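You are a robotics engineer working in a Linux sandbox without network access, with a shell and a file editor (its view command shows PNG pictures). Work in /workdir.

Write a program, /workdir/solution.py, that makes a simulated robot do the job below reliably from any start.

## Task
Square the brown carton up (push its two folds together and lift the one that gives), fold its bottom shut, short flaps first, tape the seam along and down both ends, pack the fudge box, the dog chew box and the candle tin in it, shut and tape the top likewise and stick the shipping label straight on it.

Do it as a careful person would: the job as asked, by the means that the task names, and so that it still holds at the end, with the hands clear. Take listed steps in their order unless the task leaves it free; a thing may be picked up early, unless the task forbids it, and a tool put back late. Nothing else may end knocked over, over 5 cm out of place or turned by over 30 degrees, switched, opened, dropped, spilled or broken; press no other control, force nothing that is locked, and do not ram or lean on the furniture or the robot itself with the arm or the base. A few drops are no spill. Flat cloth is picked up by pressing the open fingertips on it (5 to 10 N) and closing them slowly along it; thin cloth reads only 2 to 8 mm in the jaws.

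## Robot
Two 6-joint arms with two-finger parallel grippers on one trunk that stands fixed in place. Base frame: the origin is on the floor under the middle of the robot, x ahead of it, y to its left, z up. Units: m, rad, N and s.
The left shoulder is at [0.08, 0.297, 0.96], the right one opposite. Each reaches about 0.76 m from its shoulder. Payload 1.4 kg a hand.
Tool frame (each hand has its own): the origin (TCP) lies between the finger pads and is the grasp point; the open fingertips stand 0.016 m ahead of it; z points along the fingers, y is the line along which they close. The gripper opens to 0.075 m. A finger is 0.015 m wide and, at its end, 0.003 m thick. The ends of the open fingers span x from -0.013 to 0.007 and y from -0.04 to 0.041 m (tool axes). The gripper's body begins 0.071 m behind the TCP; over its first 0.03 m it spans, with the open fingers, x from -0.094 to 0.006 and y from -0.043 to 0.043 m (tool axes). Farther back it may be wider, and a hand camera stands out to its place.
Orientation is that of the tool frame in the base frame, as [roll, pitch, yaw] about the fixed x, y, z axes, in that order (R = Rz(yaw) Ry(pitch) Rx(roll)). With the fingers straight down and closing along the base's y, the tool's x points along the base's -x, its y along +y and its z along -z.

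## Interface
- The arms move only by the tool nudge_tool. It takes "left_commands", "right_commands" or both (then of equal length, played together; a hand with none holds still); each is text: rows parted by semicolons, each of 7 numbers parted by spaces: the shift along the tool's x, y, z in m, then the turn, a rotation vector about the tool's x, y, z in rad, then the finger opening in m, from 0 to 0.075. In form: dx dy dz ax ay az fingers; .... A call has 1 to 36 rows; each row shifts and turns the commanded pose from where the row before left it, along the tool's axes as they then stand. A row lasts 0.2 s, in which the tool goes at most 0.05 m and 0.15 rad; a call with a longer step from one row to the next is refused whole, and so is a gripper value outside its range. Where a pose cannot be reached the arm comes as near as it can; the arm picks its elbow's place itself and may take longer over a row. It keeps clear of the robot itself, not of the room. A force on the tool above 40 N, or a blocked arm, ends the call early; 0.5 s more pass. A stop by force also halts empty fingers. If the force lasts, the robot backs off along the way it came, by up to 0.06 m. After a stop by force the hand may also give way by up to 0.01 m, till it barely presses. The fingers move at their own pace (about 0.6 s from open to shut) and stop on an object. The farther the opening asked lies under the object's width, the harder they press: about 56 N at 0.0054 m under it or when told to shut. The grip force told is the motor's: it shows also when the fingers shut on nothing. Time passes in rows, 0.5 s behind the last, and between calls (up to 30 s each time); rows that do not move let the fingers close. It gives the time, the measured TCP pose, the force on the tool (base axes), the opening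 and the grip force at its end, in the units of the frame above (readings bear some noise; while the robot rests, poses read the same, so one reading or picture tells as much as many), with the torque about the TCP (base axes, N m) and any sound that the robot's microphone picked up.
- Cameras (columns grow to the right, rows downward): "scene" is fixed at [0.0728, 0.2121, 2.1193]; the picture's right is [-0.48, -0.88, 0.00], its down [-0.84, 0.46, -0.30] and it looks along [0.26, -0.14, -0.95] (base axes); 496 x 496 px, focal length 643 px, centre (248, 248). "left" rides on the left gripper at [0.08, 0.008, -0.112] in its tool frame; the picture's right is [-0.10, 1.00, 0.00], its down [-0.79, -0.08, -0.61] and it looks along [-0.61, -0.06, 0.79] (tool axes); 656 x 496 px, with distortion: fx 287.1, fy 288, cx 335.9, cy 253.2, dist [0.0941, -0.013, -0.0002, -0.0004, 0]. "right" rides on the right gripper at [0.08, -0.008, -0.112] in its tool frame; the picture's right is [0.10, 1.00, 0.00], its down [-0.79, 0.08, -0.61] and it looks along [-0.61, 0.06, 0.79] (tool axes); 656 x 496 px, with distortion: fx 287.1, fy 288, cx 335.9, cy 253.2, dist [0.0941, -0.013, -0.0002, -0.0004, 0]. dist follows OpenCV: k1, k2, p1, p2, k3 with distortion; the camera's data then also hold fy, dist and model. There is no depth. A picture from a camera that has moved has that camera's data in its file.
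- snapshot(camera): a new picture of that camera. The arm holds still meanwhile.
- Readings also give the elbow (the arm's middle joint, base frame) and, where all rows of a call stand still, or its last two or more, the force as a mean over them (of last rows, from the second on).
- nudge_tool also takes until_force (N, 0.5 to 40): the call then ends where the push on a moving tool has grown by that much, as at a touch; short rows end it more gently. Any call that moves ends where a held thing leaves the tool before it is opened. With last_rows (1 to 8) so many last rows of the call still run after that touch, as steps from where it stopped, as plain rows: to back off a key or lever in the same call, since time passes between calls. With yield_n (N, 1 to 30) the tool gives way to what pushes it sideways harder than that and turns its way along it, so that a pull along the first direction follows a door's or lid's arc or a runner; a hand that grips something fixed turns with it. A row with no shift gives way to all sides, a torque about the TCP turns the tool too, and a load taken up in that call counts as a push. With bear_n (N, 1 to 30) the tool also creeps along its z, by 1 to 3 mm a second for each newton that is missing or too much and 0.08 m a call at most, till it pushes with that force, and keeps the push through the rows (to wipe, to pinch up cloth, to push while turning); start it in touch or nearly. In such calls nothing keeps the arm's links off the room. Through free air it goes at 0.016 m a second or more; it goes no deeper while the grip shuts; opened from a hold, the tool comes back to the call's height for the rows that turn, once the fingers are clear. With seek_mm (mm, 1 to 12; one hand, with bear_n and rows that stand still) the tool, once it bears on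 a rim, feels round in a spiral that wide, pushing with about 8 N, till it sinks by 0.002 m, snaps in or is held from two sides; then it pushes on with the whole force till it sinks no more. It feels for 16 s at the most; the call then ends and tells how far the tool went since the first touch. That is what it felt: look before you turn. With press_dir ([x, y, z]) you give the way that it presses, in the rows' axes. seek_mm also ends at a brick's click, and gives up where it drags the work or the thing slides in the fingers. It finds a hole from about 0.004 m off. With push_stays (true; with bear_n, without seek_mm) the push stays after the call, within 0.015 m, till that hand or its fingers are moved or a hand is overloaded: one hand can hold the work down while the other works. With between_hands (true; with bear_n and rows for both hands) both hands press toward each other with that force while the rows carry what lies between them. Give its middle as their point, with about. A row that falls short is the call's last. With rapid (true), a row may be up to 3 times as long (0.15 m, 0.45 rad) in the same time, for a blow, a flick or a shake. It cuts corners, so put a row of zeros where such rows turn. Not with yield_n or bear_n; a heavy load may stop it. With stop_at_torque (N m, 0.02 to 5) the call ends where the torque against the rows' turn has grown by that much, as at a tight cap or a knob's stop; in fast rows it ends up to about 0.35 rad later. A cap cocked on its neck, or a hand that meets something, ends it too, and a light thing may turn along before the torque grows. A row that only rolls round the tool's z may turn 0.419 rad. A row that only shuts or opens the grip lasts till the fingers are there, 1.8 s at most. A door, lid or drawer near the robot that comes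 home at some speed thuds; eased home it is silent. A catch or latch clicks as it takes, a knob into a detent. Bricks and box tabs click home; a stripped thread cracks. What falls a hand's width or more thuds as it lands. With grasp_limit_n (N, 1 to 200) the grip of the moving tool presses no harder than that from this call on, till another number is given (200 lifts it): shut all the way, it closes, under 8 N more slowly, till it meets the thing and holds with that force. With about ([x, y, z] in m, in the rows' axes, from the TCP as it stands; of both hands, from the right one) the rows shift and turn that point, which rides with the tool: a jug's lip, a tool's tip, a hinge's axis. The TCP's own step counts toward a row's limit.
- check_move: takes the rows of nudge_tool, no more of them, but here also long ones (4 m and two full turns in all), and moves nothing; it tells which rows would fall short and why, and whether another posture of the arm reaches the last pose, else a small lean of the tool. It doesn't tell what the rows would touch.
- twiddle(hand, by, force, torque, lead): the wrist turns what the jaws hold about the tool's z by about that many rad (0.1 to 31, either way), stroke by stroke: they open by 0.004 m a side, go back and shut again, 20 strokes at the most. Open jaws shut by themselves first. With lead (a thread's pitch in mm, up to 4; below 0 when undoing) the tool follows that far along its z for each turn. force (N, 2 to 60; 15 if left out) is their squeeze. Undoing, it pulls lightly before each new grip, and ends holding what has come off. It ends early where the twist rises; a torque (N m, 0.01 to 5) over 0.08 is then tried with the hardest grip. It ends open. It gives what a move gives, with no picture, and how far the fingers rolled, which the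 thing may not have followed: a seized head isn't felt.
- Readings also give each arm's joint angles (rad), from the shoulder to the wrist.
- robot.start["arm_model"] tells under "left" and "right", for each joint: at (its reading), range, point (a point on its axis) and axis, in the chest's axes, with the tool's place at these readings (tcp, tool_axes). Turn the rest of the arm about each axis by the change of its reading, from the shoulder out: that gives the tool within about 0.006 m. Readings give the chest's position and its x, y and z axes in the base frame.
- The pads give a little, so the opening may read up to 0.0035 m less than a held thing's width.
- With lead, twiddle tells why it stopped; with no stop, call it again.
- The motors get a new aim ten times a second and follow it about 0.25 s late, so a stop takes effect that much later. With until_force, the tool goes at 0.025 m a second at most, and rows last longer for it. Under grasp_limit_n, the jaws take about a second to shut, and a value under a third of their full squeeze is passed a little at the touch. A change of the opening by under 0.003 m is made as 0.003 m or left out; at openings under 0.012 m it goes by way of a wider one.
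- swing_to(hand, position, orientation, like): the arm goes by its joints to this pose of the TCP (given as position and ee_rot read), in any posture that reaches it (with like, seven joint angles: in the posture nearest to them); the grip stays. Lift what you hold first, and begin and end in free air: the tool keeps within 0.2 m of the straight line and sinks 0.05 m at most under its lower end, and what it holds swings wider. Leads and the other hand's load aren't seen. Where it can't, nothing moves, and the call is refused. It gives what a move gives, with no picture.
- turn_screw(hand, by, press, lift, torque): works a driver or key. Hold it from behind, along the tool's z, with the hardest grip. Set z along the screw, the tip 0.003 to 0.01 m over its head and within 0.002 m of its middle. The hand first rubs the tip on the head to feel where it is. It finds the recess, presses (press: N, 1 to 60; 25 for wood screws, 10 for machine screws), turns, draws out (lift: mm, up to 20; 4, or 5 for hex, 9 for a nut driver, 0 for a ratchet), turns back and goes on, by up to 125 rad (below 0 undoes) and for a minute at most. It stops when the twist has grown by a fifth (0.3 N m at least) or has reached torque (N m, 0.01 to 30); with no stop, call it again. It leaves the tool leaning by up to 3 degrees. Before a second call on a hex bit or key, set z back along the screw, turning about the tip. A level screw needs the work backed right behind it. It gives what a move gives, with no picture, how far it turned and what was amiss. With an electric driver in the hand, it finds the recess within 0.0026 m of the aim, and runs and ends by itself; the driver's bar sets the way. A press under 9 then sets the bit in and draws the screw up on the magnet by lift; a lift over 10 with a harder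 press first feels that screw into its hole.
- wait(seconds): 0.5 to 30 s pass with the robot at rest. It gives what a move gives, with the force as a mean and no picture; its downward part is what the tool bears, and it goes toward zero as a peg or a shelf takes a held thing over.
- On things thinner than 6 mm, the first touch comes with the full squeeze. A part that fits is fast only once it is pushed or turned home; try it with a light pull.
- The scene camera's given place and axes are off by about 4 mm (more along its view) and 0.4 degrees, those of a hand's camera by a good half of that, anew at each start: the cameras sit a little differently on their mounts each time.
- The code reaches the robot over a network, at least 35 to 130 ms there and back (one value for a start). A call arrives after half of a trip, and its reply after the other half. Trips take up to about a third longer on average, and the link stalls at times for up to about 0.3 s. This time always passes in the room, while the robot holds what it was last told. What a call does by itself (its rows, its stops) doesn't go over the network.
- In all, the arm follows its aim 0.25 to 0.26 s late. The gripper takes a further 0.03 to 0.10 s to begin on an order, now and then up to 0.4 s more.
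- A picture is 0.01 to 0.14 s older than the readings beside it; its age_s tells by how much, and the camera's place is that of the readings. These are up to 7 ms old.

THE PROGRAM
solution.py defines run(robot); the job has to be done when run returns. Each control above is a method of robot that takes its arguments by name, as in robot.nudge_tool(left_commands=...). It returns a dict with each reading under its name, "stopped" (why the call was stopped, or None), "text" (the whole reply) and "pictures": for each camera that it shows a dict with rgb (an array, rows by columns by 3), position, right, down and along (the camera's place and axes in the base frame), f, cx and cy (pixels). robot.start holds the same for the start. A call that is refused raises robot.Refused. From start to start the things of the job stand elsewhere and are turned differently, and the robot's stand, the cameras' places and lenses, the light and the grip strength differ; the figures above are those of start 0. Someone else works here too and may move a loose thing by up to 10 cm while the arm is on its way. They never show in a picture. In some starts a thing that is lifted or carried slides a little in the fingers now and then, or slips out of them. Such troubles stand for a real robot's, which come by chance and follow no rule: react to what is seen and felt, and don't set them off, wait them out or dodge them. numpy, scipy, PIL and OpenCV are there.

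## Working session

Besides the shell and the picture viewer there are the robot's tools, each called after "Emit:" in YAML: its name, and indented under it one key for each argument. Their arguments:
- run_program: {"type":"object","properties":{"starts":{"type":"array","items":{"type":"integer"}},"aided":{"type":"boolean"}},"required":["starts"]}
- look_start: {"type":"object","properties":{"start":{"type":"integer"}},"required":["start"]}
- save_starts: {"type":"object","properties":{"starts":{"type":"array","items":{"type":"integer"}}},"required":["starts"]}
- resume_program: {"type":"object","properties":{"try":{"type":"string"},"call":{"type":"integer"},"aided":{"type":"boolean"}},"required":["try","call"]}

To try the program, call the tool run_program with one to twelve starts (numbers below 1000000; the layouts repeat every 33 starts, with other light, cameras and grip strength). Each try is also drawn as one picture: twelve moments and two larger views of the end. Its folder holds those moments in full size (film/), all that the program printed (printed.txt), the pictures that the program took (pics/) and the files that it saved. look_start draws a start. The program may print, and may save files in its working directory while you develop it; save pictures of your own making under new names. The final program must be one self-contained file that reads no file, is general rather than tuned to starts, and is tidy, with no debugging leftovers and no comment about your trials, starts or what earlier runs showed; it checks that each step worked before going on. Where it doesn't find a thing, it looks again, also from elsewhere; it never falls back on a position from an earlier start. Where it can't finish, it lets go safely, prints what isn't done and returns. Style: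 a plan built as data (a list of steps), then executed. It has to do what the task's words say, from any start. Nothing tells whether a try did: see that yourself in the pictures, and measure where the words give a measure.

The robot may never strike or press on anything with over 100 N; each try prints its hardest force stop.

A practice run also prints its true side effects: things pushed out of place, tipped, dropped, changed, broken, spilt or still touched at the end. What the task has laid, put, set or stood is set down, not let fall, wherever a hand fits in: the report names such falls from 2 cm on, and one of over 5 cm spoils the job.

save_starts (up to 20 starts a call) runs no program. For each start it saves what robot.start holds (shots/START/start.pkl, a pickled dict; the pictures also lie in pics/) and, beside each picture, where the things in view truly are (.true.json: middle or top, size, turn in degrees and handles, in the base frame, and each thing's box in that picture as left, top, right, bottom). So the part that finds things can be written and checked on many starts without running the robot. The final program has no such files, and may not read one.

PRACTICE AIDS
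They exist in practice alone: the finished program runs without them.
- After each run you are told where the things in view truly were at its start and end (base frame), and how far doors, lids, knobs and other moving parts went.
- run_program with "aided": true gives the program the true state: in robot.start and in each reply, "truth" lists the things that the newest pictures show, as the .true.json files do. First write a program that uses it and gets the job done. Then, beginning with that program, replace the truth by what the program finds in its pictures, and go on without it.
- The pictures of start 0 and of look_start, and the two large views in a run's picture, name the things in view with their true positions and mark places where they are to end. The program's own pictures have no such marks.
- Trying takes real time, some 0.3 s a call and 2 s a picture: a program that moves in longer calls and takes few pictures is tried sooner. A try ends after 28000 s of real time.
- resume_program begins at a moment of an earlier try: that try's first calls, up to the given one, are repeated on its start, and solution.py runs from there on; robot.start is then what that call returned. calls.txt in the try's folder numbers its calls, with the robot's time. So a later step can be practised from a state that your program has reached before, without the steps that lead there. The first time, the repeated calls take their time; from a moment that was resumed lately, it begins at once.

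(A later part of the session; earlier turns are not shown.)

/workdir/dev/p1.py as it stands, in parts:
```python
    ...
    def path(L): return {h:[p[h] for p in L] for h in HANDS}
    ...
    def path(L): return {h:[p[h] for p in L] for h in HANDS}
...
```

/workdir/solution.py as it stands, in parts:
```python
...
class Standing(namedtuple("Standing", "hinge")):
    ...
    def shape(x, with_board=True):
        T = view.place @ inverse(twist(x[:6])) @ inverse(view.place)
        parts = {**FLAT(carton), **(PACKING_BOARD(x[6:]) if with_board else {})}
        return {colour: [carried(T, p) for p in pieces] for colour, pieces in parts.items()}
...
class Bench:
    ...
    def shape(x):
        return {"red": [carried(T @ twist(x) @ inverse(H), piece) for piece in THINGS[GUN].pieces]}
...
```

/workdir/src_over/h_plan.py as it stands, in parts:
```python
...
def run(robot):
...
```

View /workdir/v/s0.png

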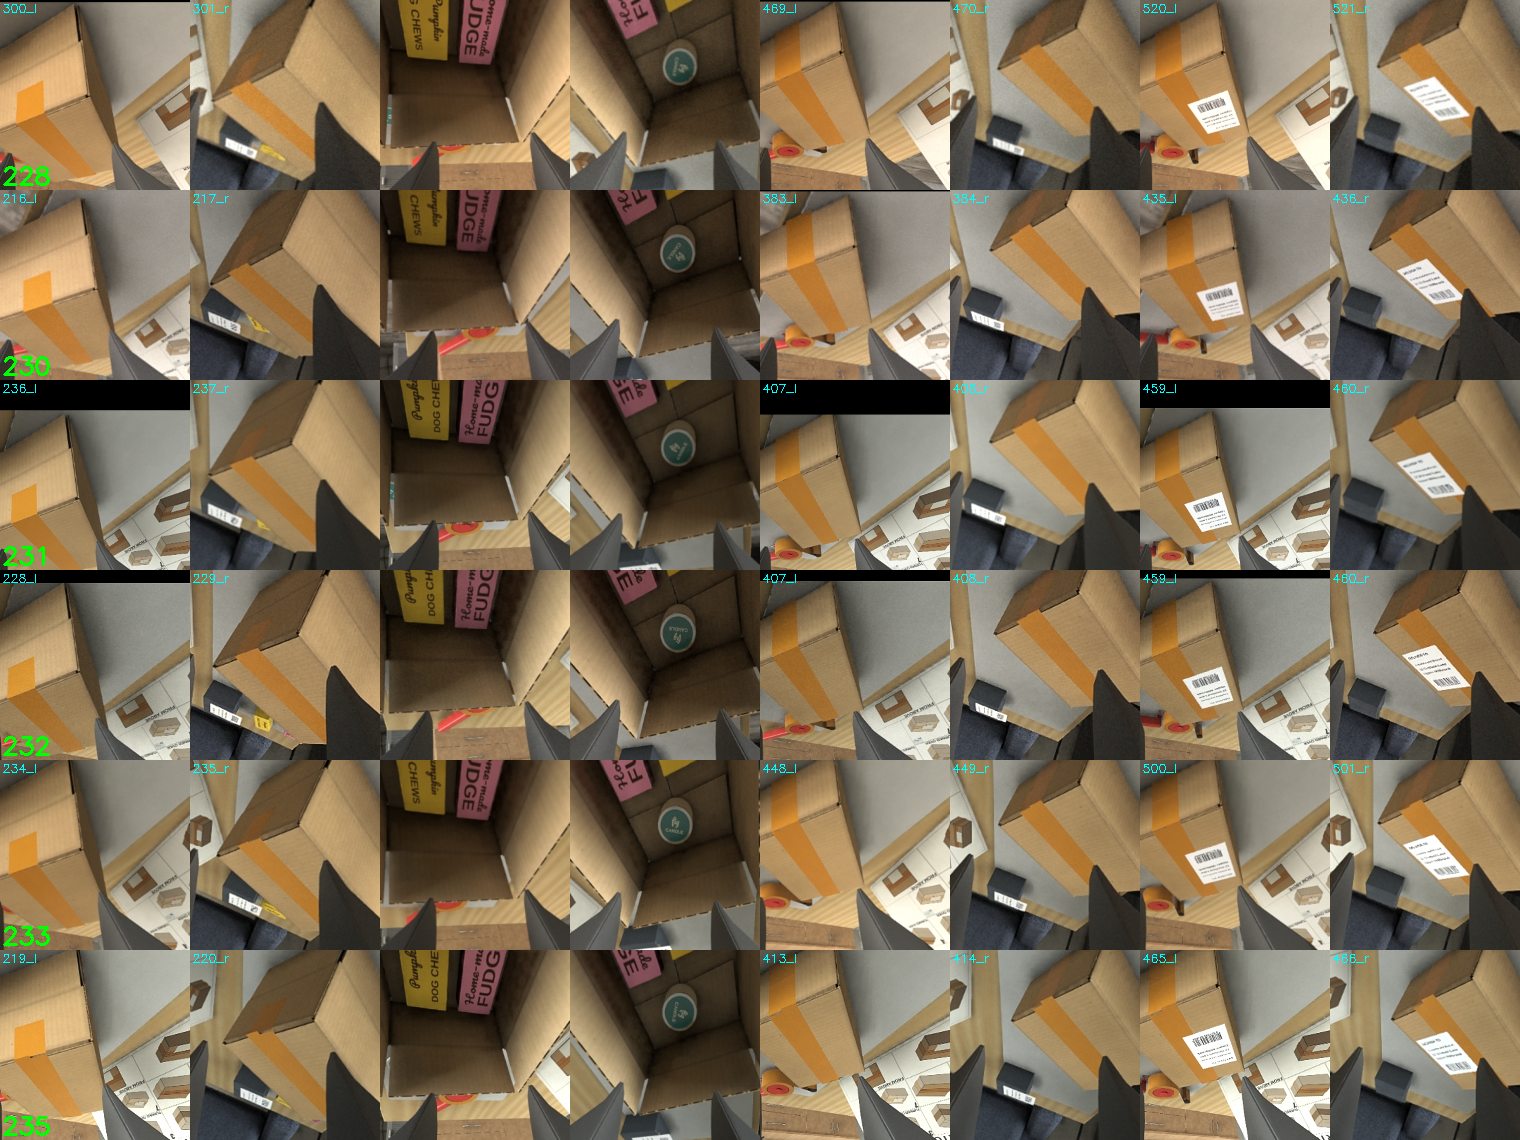

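View /workdir/v/s1.png

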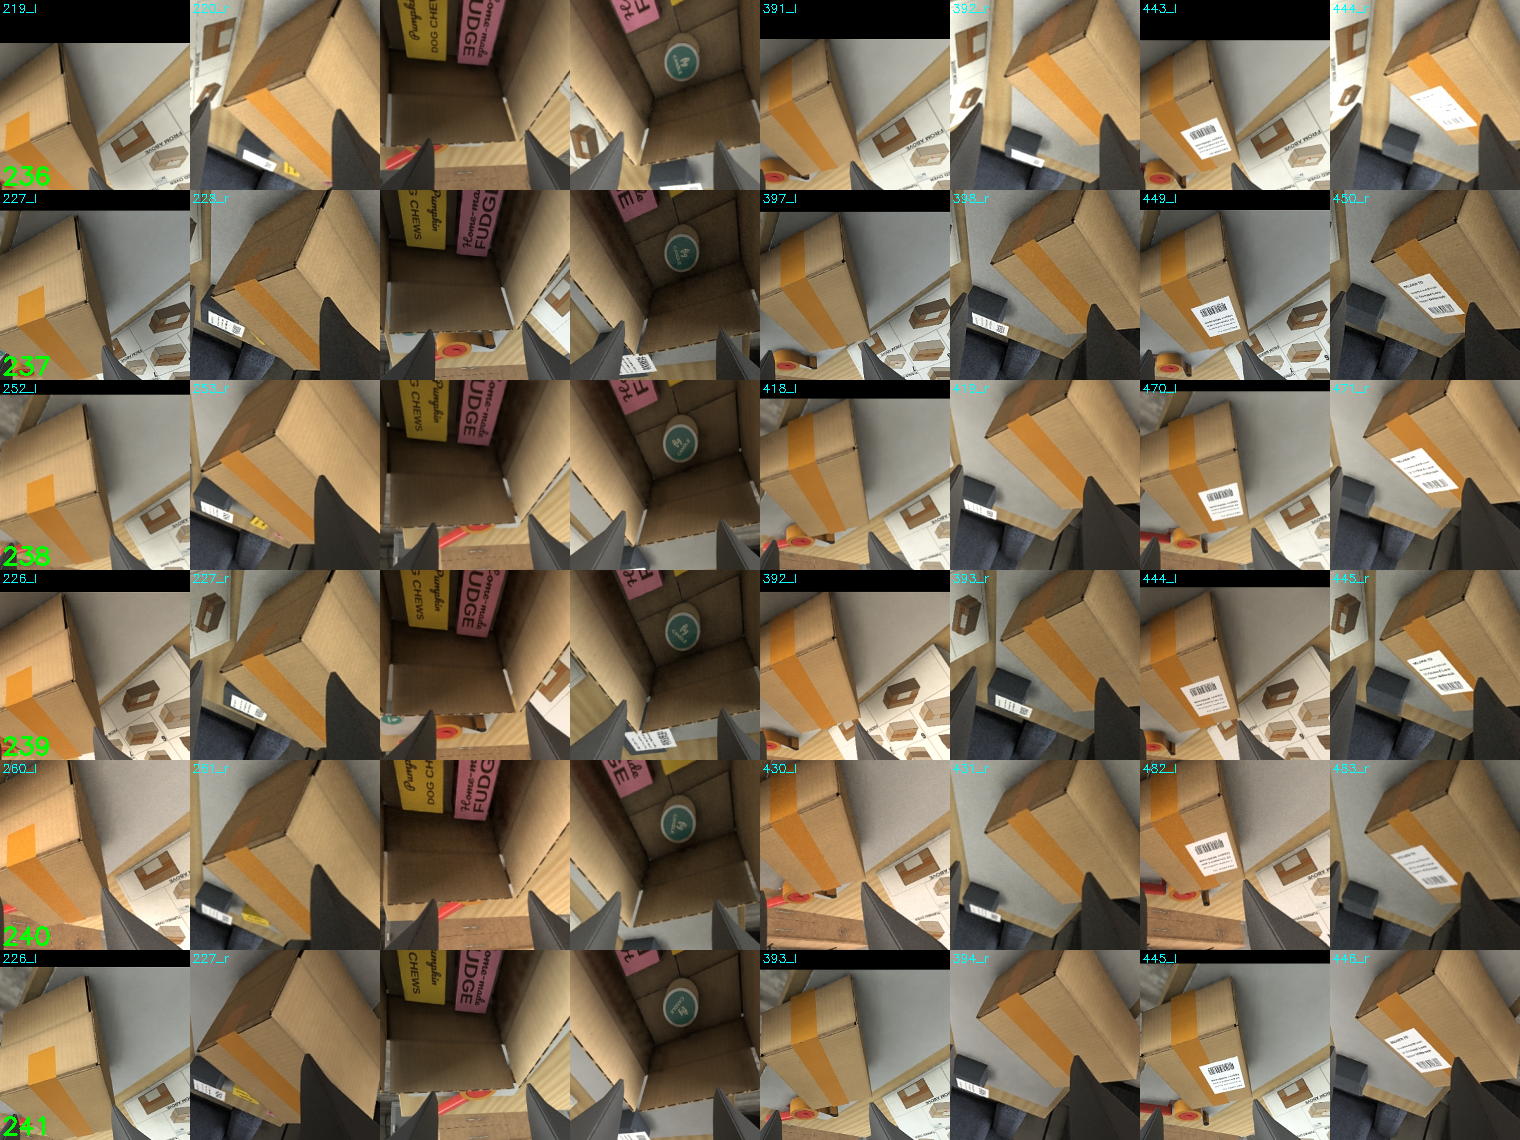

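```bash
cd /workdir; sed -n 1,80p dev/lib.py; for s in 228 231 233 235 238 240; do echo "== $s"; grep -n wait runs/117_start$s/calls.txt | cut -c1-120; done; head -5 runs/117_start228/calls.txt | cut -c1-260; ls runs/117_start228 | head -20
```

```text
import sys; sys.path.insert(0,'/workdir/src')
from h_plan import *
import pickle,glob,time
np.set_printoptions(precision=1,suppress=True,linewidth=170)
S0=pickle.load(open('/workdir/shots/0/start.pkl','rb')); MODEL={h:Arm(S0,h) for h in HANDS}
def reading(r,h): return pose(r[h+'_position'],Rotation.from_euler('xyz',r[h+'_ee_rot']).as_matrix())
def joints(r,h): return MODEL[h].ik(reading(r,h),np.array(r[h+'_joint angles'])[JOINTS],slack=.35)[0]
def camera_of(f): return {'l':'left','r':'right','s':'scene'}[f.split('/')[-1][2]]
def mask(v,cam,r,ARM=MODEL):
    for h in HANDS:
        q=joints(r,h); P=hand_pieces(ARM[h].fk(q),r[h+'_width'])
        v.free=v.without(P[:3] if h==cam else P+link_pieces(ARM[h],q)).free
    if cam!='scene': v.free[335:]=0
def draw(v,rgb,shape,x,scale=1):
    im=cv2.undistort(rgb['rgb'],v.K,np.array(rgb.get('dist',np.zeros(5))))[...,::-1].copy(); im[v.free==0]//=2
    for c,pieces in shape(x).items():
        mix,n,d,hit=edges(v,c,pieces,3); uv=mix@v.project(np.vstack(pieces))
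        for p,k,e in zip(uv,hit,d): cv2.circle(im,tuple(int(round(a)) for a in p),1,(0,255,0) if k and abs(e)<1.5 else (255,0,255),-1)
    return cv2.resize(im,None,fx=scale,fy=scale,interpolation=cv2.INTER_AREA)
def tile(ims,cols,name='a'):
    h=max(i.shape[0] for i in ims); w=max(i.shape[1] for i in ims); ims=[np.pad(i,((0,h-i.shape[0]),(0,w-i.shape[1]),(0,0))) for i in ims]
    ims+=[ims[0]*0]*(-len(ims)%cols); cv2.imwrite('/workdir/v/%s.png'%name,np.vstack([np.hstack(ims[i:i+cols]) for i in range(0,len(ims),cols)]))
def calibrated(s):
    SG,c,b,cal,C,B,grey=pickle.load(open('/tmp/sg%d.pkl'%s,'rb')); return cal,C,B,grey
def loadview(f,cal,grey):
    d=pickle.load(open(f,'rb')); cam=camera_of(f); v=View(d['pic'],grey.get(cam))
    v.place=cal.place(cam,v.place,None if cam=='scene' else joints(d['last'],cam)); mask(v,cam,d['last'],cal.arm); v.pic=d['pic']; v.truth={t['name']:t for t in d['truth'] or []}; v.last=d['last']; v.cam=cam
    return v
class NoRobot:
    start=S0; n=0
def replay(run,k):
    D=sorted(glob.glob("/workdir/runs/%s*"%run))[0]; L=pickle.load(open(D+'/looks.pkl','rb'))[k]; d=L['state']; b=Bench(NoRobot())
    def arms(X):
        out={h:Arm.__new__(Arm) for h in X}
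        for h in X: vars(out[h]).update(X[h],low=MODEL[h].low,high=MODEL[h].high)
        return out
    b.rig.model,b.rig.arm=arms(d['model']),arms(d['arm']); b.calibration=Calibration(b.rig.model); b.calibration.arm=arms(d['carm']); b.calibration.mount=d['mount']
    vars(b.rig).update(d['rig']); vars(b).update(d['bench']); b.shape={'flat':FLAT,'lying':lying}.get(d['shape']) or Standing(d['shape']); V=[]
    for m in L['views']:
        pic=dict(m['pic'],rgb=cv2.imread('%s/%03d%s.png'%(D,m['n'],m['cam'][0]))[...,::-1].copy())
        v=b.develop(Shot(m['cam'],View(pic,b.grey[m['cam']]),m['joints'],m['widths'])); v.pic=pic; V.append(v)
    b.truth=d['truth']; b.G=d['G']
    return b,V,L
def show(b,V,shape=None,x=None,scale=.7,cols=3):
    return [draw(v.without(b.bodies()) if shape is None else v,v.pic,shape or b.shape,b.carton if x is None else x,scale) for v in V]
def checkpoint(run,k):
    D=sorted(glob.glob("/workdir/runs/%s*"%run),key=len)[0]; d=pickle.load(open(D+'/ck.pkl','rb'))[k]; b=Bench(NoRobot())
    def arms(X):
        out={h:Arm.__new__(Arm) for h in X}
        for h in X: vars(out[h]).update(X[h],low=MODEL[h].low,high=MODEL[h].high)
        return out
    b.rig.model,b.rig.arm=arms(d['model']),arms(d['arm']); b.calibration=Calibration(b.rig.model); b.calibration.arm=arms(d['carm']); b.calibration.mount=d['mount']
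    vars(b.rig).update(d['rig']); vars(b).update(d['bench']); b.shape={'flat':FLAT,'lying':lying}.get(d['shape']) or Standing(d['shape']); b.truth=d['truth']
    return b
def dry(b,show=True):
    """moves only update the goal; prints joint rows"""
    def move(step=0.04, turn=7.8, jaws=None, rest=0, grasp_limit=None, **paths):
        r=b.rig; r.opening.update(jaws or {}); rows=r.trace({h: p if isinstance(p, list) else [p] for h, p in paths.items()}, step, turn)
        for h in rows:
            if show is True or show==h:
                print(h,len(rows[h]),'rows'); print(np.round(np.degrees(rows[h][::max(1,len(rows[h])//8)]+rows[h][-1:])).astype(int))
            r.goal[h]=rows[h][-1]; r.sent[h]=r.model[h].fk(r.goal[h])
    b.rig.move=move; b.rig.joints=lambda h:b.rig.goal[h]
== 228
76:76 134.3 s wait
204:204 392.2 s wait
== 231
65:65 102.7 s wait
82:82 148.8 s wait
== 233
74:74 127.0 s wait
295:295 581.1 s wait
316:316 629.8 s wait
== 235
66:66 109.8 s wait
280:280 537.2 s wait
== 238
82:82 130.4 s wait
99:99 176.0 s wait
== 240
84:84 144.5 s wait
98:98 172.3 s wait
1 3.6 s nudge_tool
2 4.4 s swing_to
3 5.3 s swing_to
4 5.4 s snapshot
5 9.7 s nudge_tool
calls.txt
film
film.png
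pics
printed.txt
solution.py
```

```bash
cd /workdir; cat > dev/around.py <<'E'
import sys,glob,cv2,numpy as np,os
def row(run,call,before=4,after=4):
    L=[l.split() for l in open('runs/%s/calls.txt'%run)]; snaps=[int(l[0]) for l in L if l[-1]=='snapshot']
    F=sorted(glob.glob('runs/%s/pics/*.png'%run)); off=len(F)-len(snaps); k=sum(s<call for s in snaps)
    ims=[]
    for i in range(k-before,k+after):
        im=cv2.resize(cv2.imread(F[off+i]),(250,190),interpolation=cv2.INTER_AREA); cv2.putText(im,'%s c%d %s'%(run[-3:],snaps[i],os.path.basename(F[off+i])[4]),(2,14),0,.5,(0,255,0) if snaps[i]<call else (0,255,255),2); ims.append(im)
    print(run,call,'off',off,[' '.join(l) for l in L[call-9:call]])
    return np.hstack(ims)
cv2.imwrite('v/a.png',np.vstack([row('117_start'+a.split(':')[0],int(a.split(':')[1]),3,4) for a in sys.argv[1:]]))
E
python3 dev/around.py 228:204 231:82 233:295 233:316 235:280 238:99 240:98
```

```text
117_start228 204 off 3 ['196 382.6 s nudge_tool', '197 387.0 s nudge_tool', '198 387.1 s snapshot', '199 387.2 s snapshot', '200 387.4 s snapshot', '201 389.8 s nudge_tool', '202 389.9 s snapshot', '203 390.1 s snapshot', '204 392.2 s wait']
117_start231 82 off 3 ['74 114.7 s snapshot', '75 118.9 s nudge_tool', '76 120.7 s nudge_tool', '77 127.2 s nudge_tool', '78 128.2 s nudge_tool', '79 131.7 s nudge_tool', '80 133.3 s nudge_tool', '81 136.2 s nudge_tool', '82 148.8 s wait']
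117_start233 295 off 3 ['287 551.7 s nudge_tool', '288 554.9 s nudge_tool', '289 561.7 s nudge_tool', '290 562.9 s nudge_tool', '291 565.6 s nudge_tool', '292 571.7 s nudge_tool', '293 577.4 s nudge_tool', '294 579.0 s nudge_tool', '295 581.1 s wait']
117_start233 316 off 3 ['308 600.8 s nudge_tool', '309 603.8 s nudge_tool', '310 610.6 s nudge_tool', '311 611.6 s nudge_tool', '312 614.3 s nudge_tool', '313 620.4 s nudge_tool', '314 626.1 s nudge_tool', '315 627.7 s nudge_tool', '316 629.8 s wait']
117_start235 280 off 3 ['272 517.9 s nudge_tool', '273 519.6 s nudge_tool', '274 521.4 s nudge_tool', '275 522.3 s nudge_tool', '276 525.5 s nudge_tool', '277 528.3 s nudge_tool', '278 533.6 s nudge_tool', '279 535.2 s nudge_tool', '280 537.2 s wait']
117_start238 99 off 3 ['91 142.1 s snapshot', '92 146.1 s nudge_tool', '93 148.0 s nudge_tool', '94 154.4 s nudge_tool', '95 155.4 s nudge_tool', '96 159.0 s nudge_tool', '97 160.6 s nudge_tool', '98 163.4 s nudge_tool', '99 176.0 s wait']
117_start240 98 off 3 ['90 154.4 s snapshot', '91 158.9 s nudge_tool', '92 160.7 s nudge_tool', '93 163.1 s nudge_tool', '94 164.0 s nudge_tool', '95 165.2 s nudge_tool', '96 166.8 s nudge_tool', '97 169.6 s nudge_tool', '98 172.3 s wait']
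```

View /workdir/v/a.png

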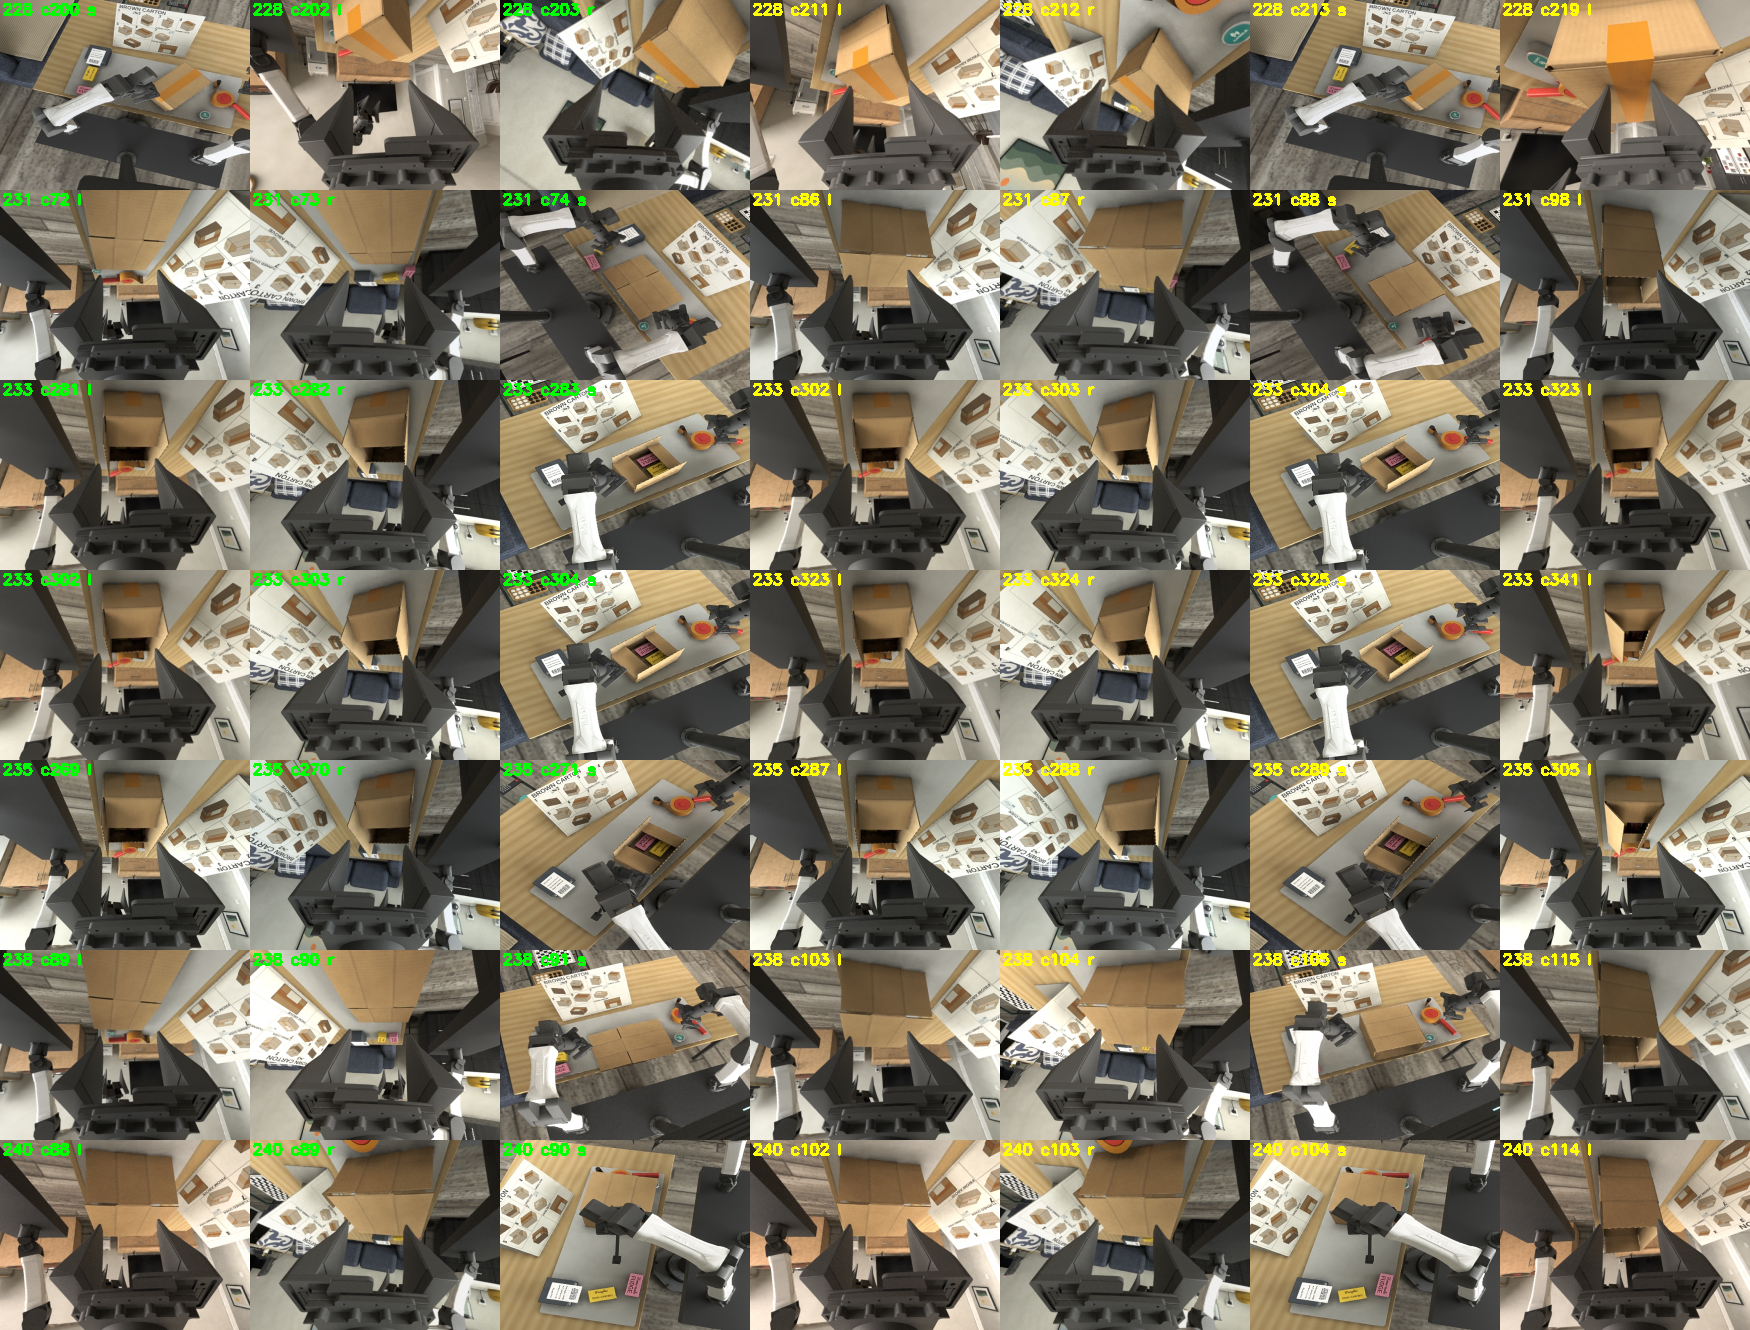

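```bash
cd /workdir; grep -n "def fold_long_flaps" -A48 src/e_carton.py; python3 - <<'E'
import glob,cv2,numpy as np
run='117_start228'
L=[l.split() for l in open('runs/%s/calls.txt'%run)]; snaps=[int(l[0]) for l in L if l[-1]=='snapshot']
F=sorted(glob.glob('runs/%s/pics/*.png'%run))[3:]
import os
P=dict(zip(snaps,F))
after=[f for f in F if os.path.basename(f)[:3] in('300','301')]
ims=[cv2.imread(f)[:300,130:560] for f in [P[198],P[199],P[202],P[203]]+after]
cv2.imwrite('v/a.png',np.vstack([np.hstack(ims[0::2]),np.hstack(ims[1::2])]))
E
```

```text
174:def fold_long_flaps(bench):
175-    """Holds the short flaps down, and creases the long ones over them by their side edges."""
176-    rig, C = bench.rig, frame(bench.carton, bench.shape.hinge)
177-
178-    def pinch(hand, angle, lean, height, inset):
179-        side = SIDE[hand]
180-        along, _ = flap_axes(-side * X, angle)
181-        point = -side * 0.087 * X + side * (0.12 - inset) * Y + height * along
182-        return C @ tip(point, -side * Y * cos(lean) - along * sin(lean), x=-side * along)
183-
184-    def easiest(hand, leans):
185-        return max(leans, key=lambda lean: rig.ease(hand, *[pinch(hand, a, lean, 0.06, 0.033) for a in (10, 45, 82)]))
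186-    near_lean, far_lean = easiest("left", (-15, -5, 5, 15)), easiest("right", (20, 28, 36, 45))
187-    # Walls past square leave a gap beside the short flap, which the fingertip then has to hold lower.
188-    sink = np.interp(bench.carton[3], (89.5, 91.5), (0, 0.003)) + (0, 0.003, -0.003, 0.005)[bench.failed_tries % 4]
189-
190-    def low(angle, height, force=0.0, inset=0.058):
191-        return rig.pushing("left", shifted(pinch("left", angle, 18, height, inset), -UP * sink), -UP * force)
192-
193-    def near(angle, inset=0.033, rise=0.0):
194-        return shifted(pinch("left", angle, near_lean, 0.056, inset), UP * rise)
195-
196-    def far(angle, inset=0.033, rise=0.0):
197-        return shifted(pinch("right", angle, far_lean, 0.06, inset), UP * rise)
198-
199-    def holder(y, z, x=0.028):
200-        return C @ tip([x, -y, z], dipped(Y, 48), x=-Y)
201-    now = np.clip(bench.carton[5], -15, 20)
202-    bench.travel({"left": 0.04, "right": 0}, left=shifted(low(now, 0.05, inset=-0.04), UP * 0.06), right=holder(0.09, 0.15))
203-    rig.move(rest=1, left=[low(now, 0.05, inset=-0.04), low(now, 0.05, inset=0.05)],
204-             right=[holder(0.07, 0.08), holder(0.065, 0.045)])
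205-    rig.move(step=0.012, rest=1, jaws={"left": 0.015}, left=low(max(now, 0), 0.002, 2.5), right=holder(0.06, -0.012))
206-    if max(rig.fingertips(hand)[2] for hand in HANDS) > C[2, 3] + 0.016:
207-        raise Trouble("the short flaps do not go down")
208-    rig.grip(left=0)
209-    bench.way_back = [{"left": low(0, 0.002)},
210-                      {"right": [holder(0.07, 0.09), holder(-0.05, 0.07), holder(-0.055, -0.022)], "jaws": {"right": 0}},
211-                      {"left": low(0, 0.05), "jaws": {"left": 0.015}}]
212-    bench.check_grip("left", 0.001, 0.007, "the near flap")
213-    rig.move(turn=4.6, rest=1, left=[low(angle, 0.002, 3.5) for angle in (15, 30, 46)])
214-    if rig.lag("left") > 0.045:
215-        raise Trouble("the near flap jams")
216-    rig.move(rest=1, jaws={"right": 0.045},
217-             right=[holder(0.08, 0.05), holder(0.17, 0.09, 0.07), far(3, -0.04, 0.02), far(3)])
218-    rig.grip(right=0)
219-    bench.check_grip("right", 0.001, 0.007, "the far flap")
220-    rig.move(turn=5.2, right=[far(angle, rise=-0.008) for angle in (12, 22, 34, 48, 64, 84)],
221-             left=[low(angle, 0.002, 3) for angle in (46, 45, 39, 32, 28, 26)])
222-    bench.way_back = []
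```

View /workdir/v/a.png

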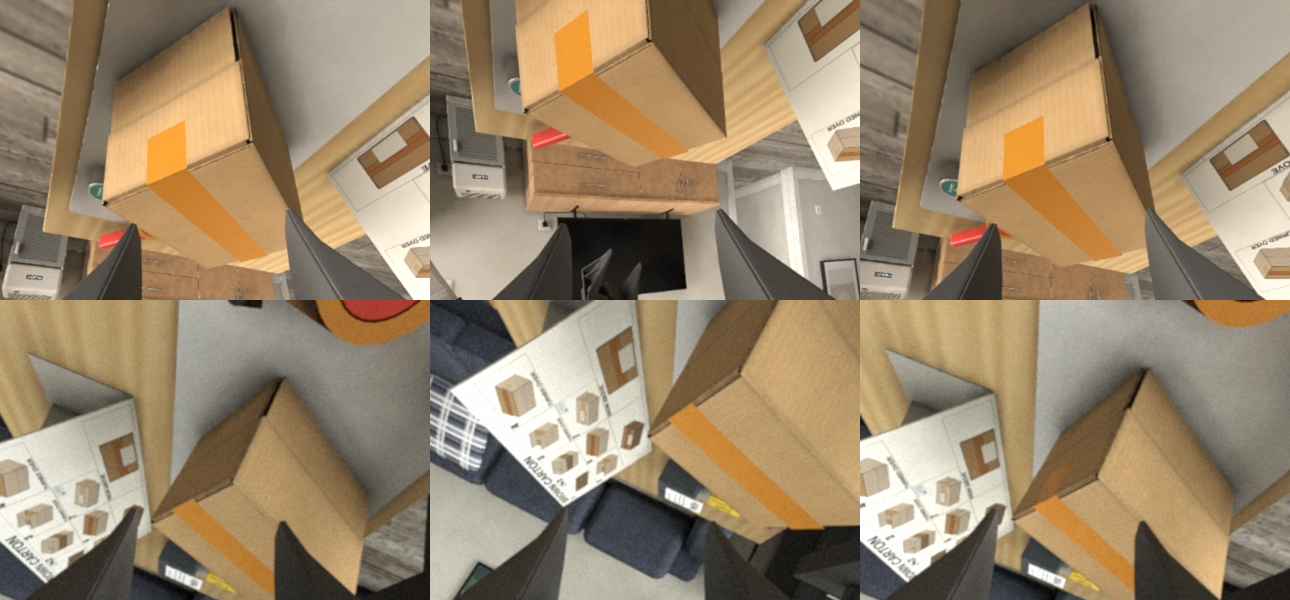

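```bash
cd /workdir; for d in runs/117_*; do cmp -s solution.py $d/solution.py && echo -n "same " || echo -n "DIFF "; done; echo; grep -n "^import\|^from" solution.py; grep -n -i "open(\|pickle\|truth\|imwrite\|debug\|trial\|TODO\|print(" solution.py; grep -n "#" solution.py | cut -c1-170 | head -50; ls runs/117_start241/film | tail -4; python3 - <<'E'
import glob,cv2,numpy as np
ims=[]
for d in sorted(glob.glob('runs/117_*')):
    im=cv2.imread(d+'/film.png'); h,w=im.shape[:2]
    F=sorted(glob.glob(d+'/film/*')); e=cv2.resize(cv2.imread(F[-1]),(400,330),interpolation=cv2.INTER_AREA); cv2.putText(e,d[-3:],(4,322),0,.8,(0,255,0),2); ims.append(e)
cv2.imwrite('v/a.png',np.vstack([np.hstack(ims[i:i+4]) for i in (0,4,8)]))
E
```

```text
same same same same same same same same same same same same 
6:import copy
7:import itertools
8:from collections import namedtuple
10:import cv2
11:import numpy as np
12:from scipy.optimize import least_squares, nnls
13:from scipy.spatial.transform import Rotation
1857:            print("Stopped, since %s. Not done: %s." % (problem, "; ".join(s.words for s in PLAN[index:])))
1859:    print("The carton is packed, taped and labelled.")
25:# ---------------------------------------------------------------- geometry
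140:# ---------------------------------------------------------------- arms
362:# ---------------------------------------------------------------- pictures
458:# ---------------------------------------------------------------- fitting shapes to pictures
459:# A shape maps its parameters (x, y, heading and more) to convex pieces, listed by their colour.
565:# ---------------------------------------------------------------- the things
585:# The carton's own y runs along its seams to the left. Its fourth parameter is the angle between its walls.
617:# A thing is seen by its coloured pieces, which lie mostly at one level; width is that of its grip.
654:# ---------------------------------------------------------------- calibration
710:# ---------------------------------------------------------------- what the robot knows of the bench
920:# ---------------------------------------------------------------- handling the carton
1104:    # Walls past square leave a gap beside the short flap, which the fingertip then has to hold lower.
1238:# ---------------------------------------------------------------- handling the goods and the tape gun
1240:# Lean is that of the fingers on the thing; with a tilt the hand keeps off the wall beside the thing's berth.
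1573:# ---------------------------------------------------------------- taping and labelling
1574:# A stage of the tape gun's way: its speed (m a row), and points with the roller's place along the seam and
1575:# above the top, the gun's tilt, and the force of the carton on the roller along the seam and upward.
1782:# ---------------------------------------------------------------- the plan
08_576s.png
09_640s.png
10_720s.png
11_820s.png
```

View /workdir/v/a.png

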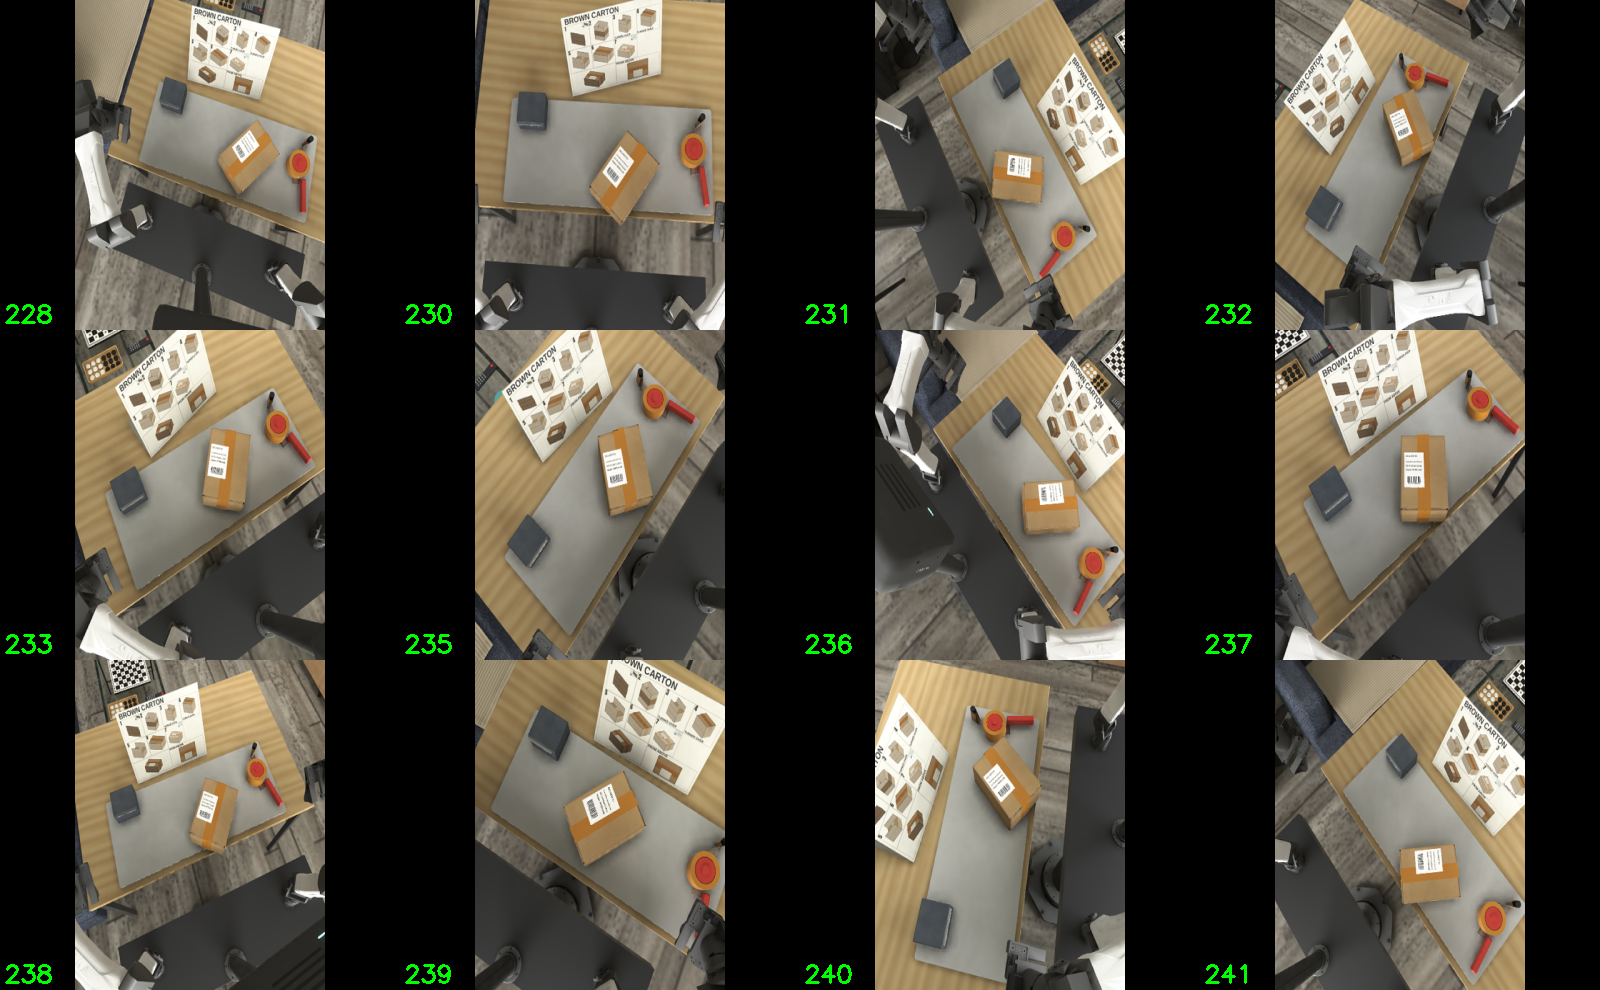

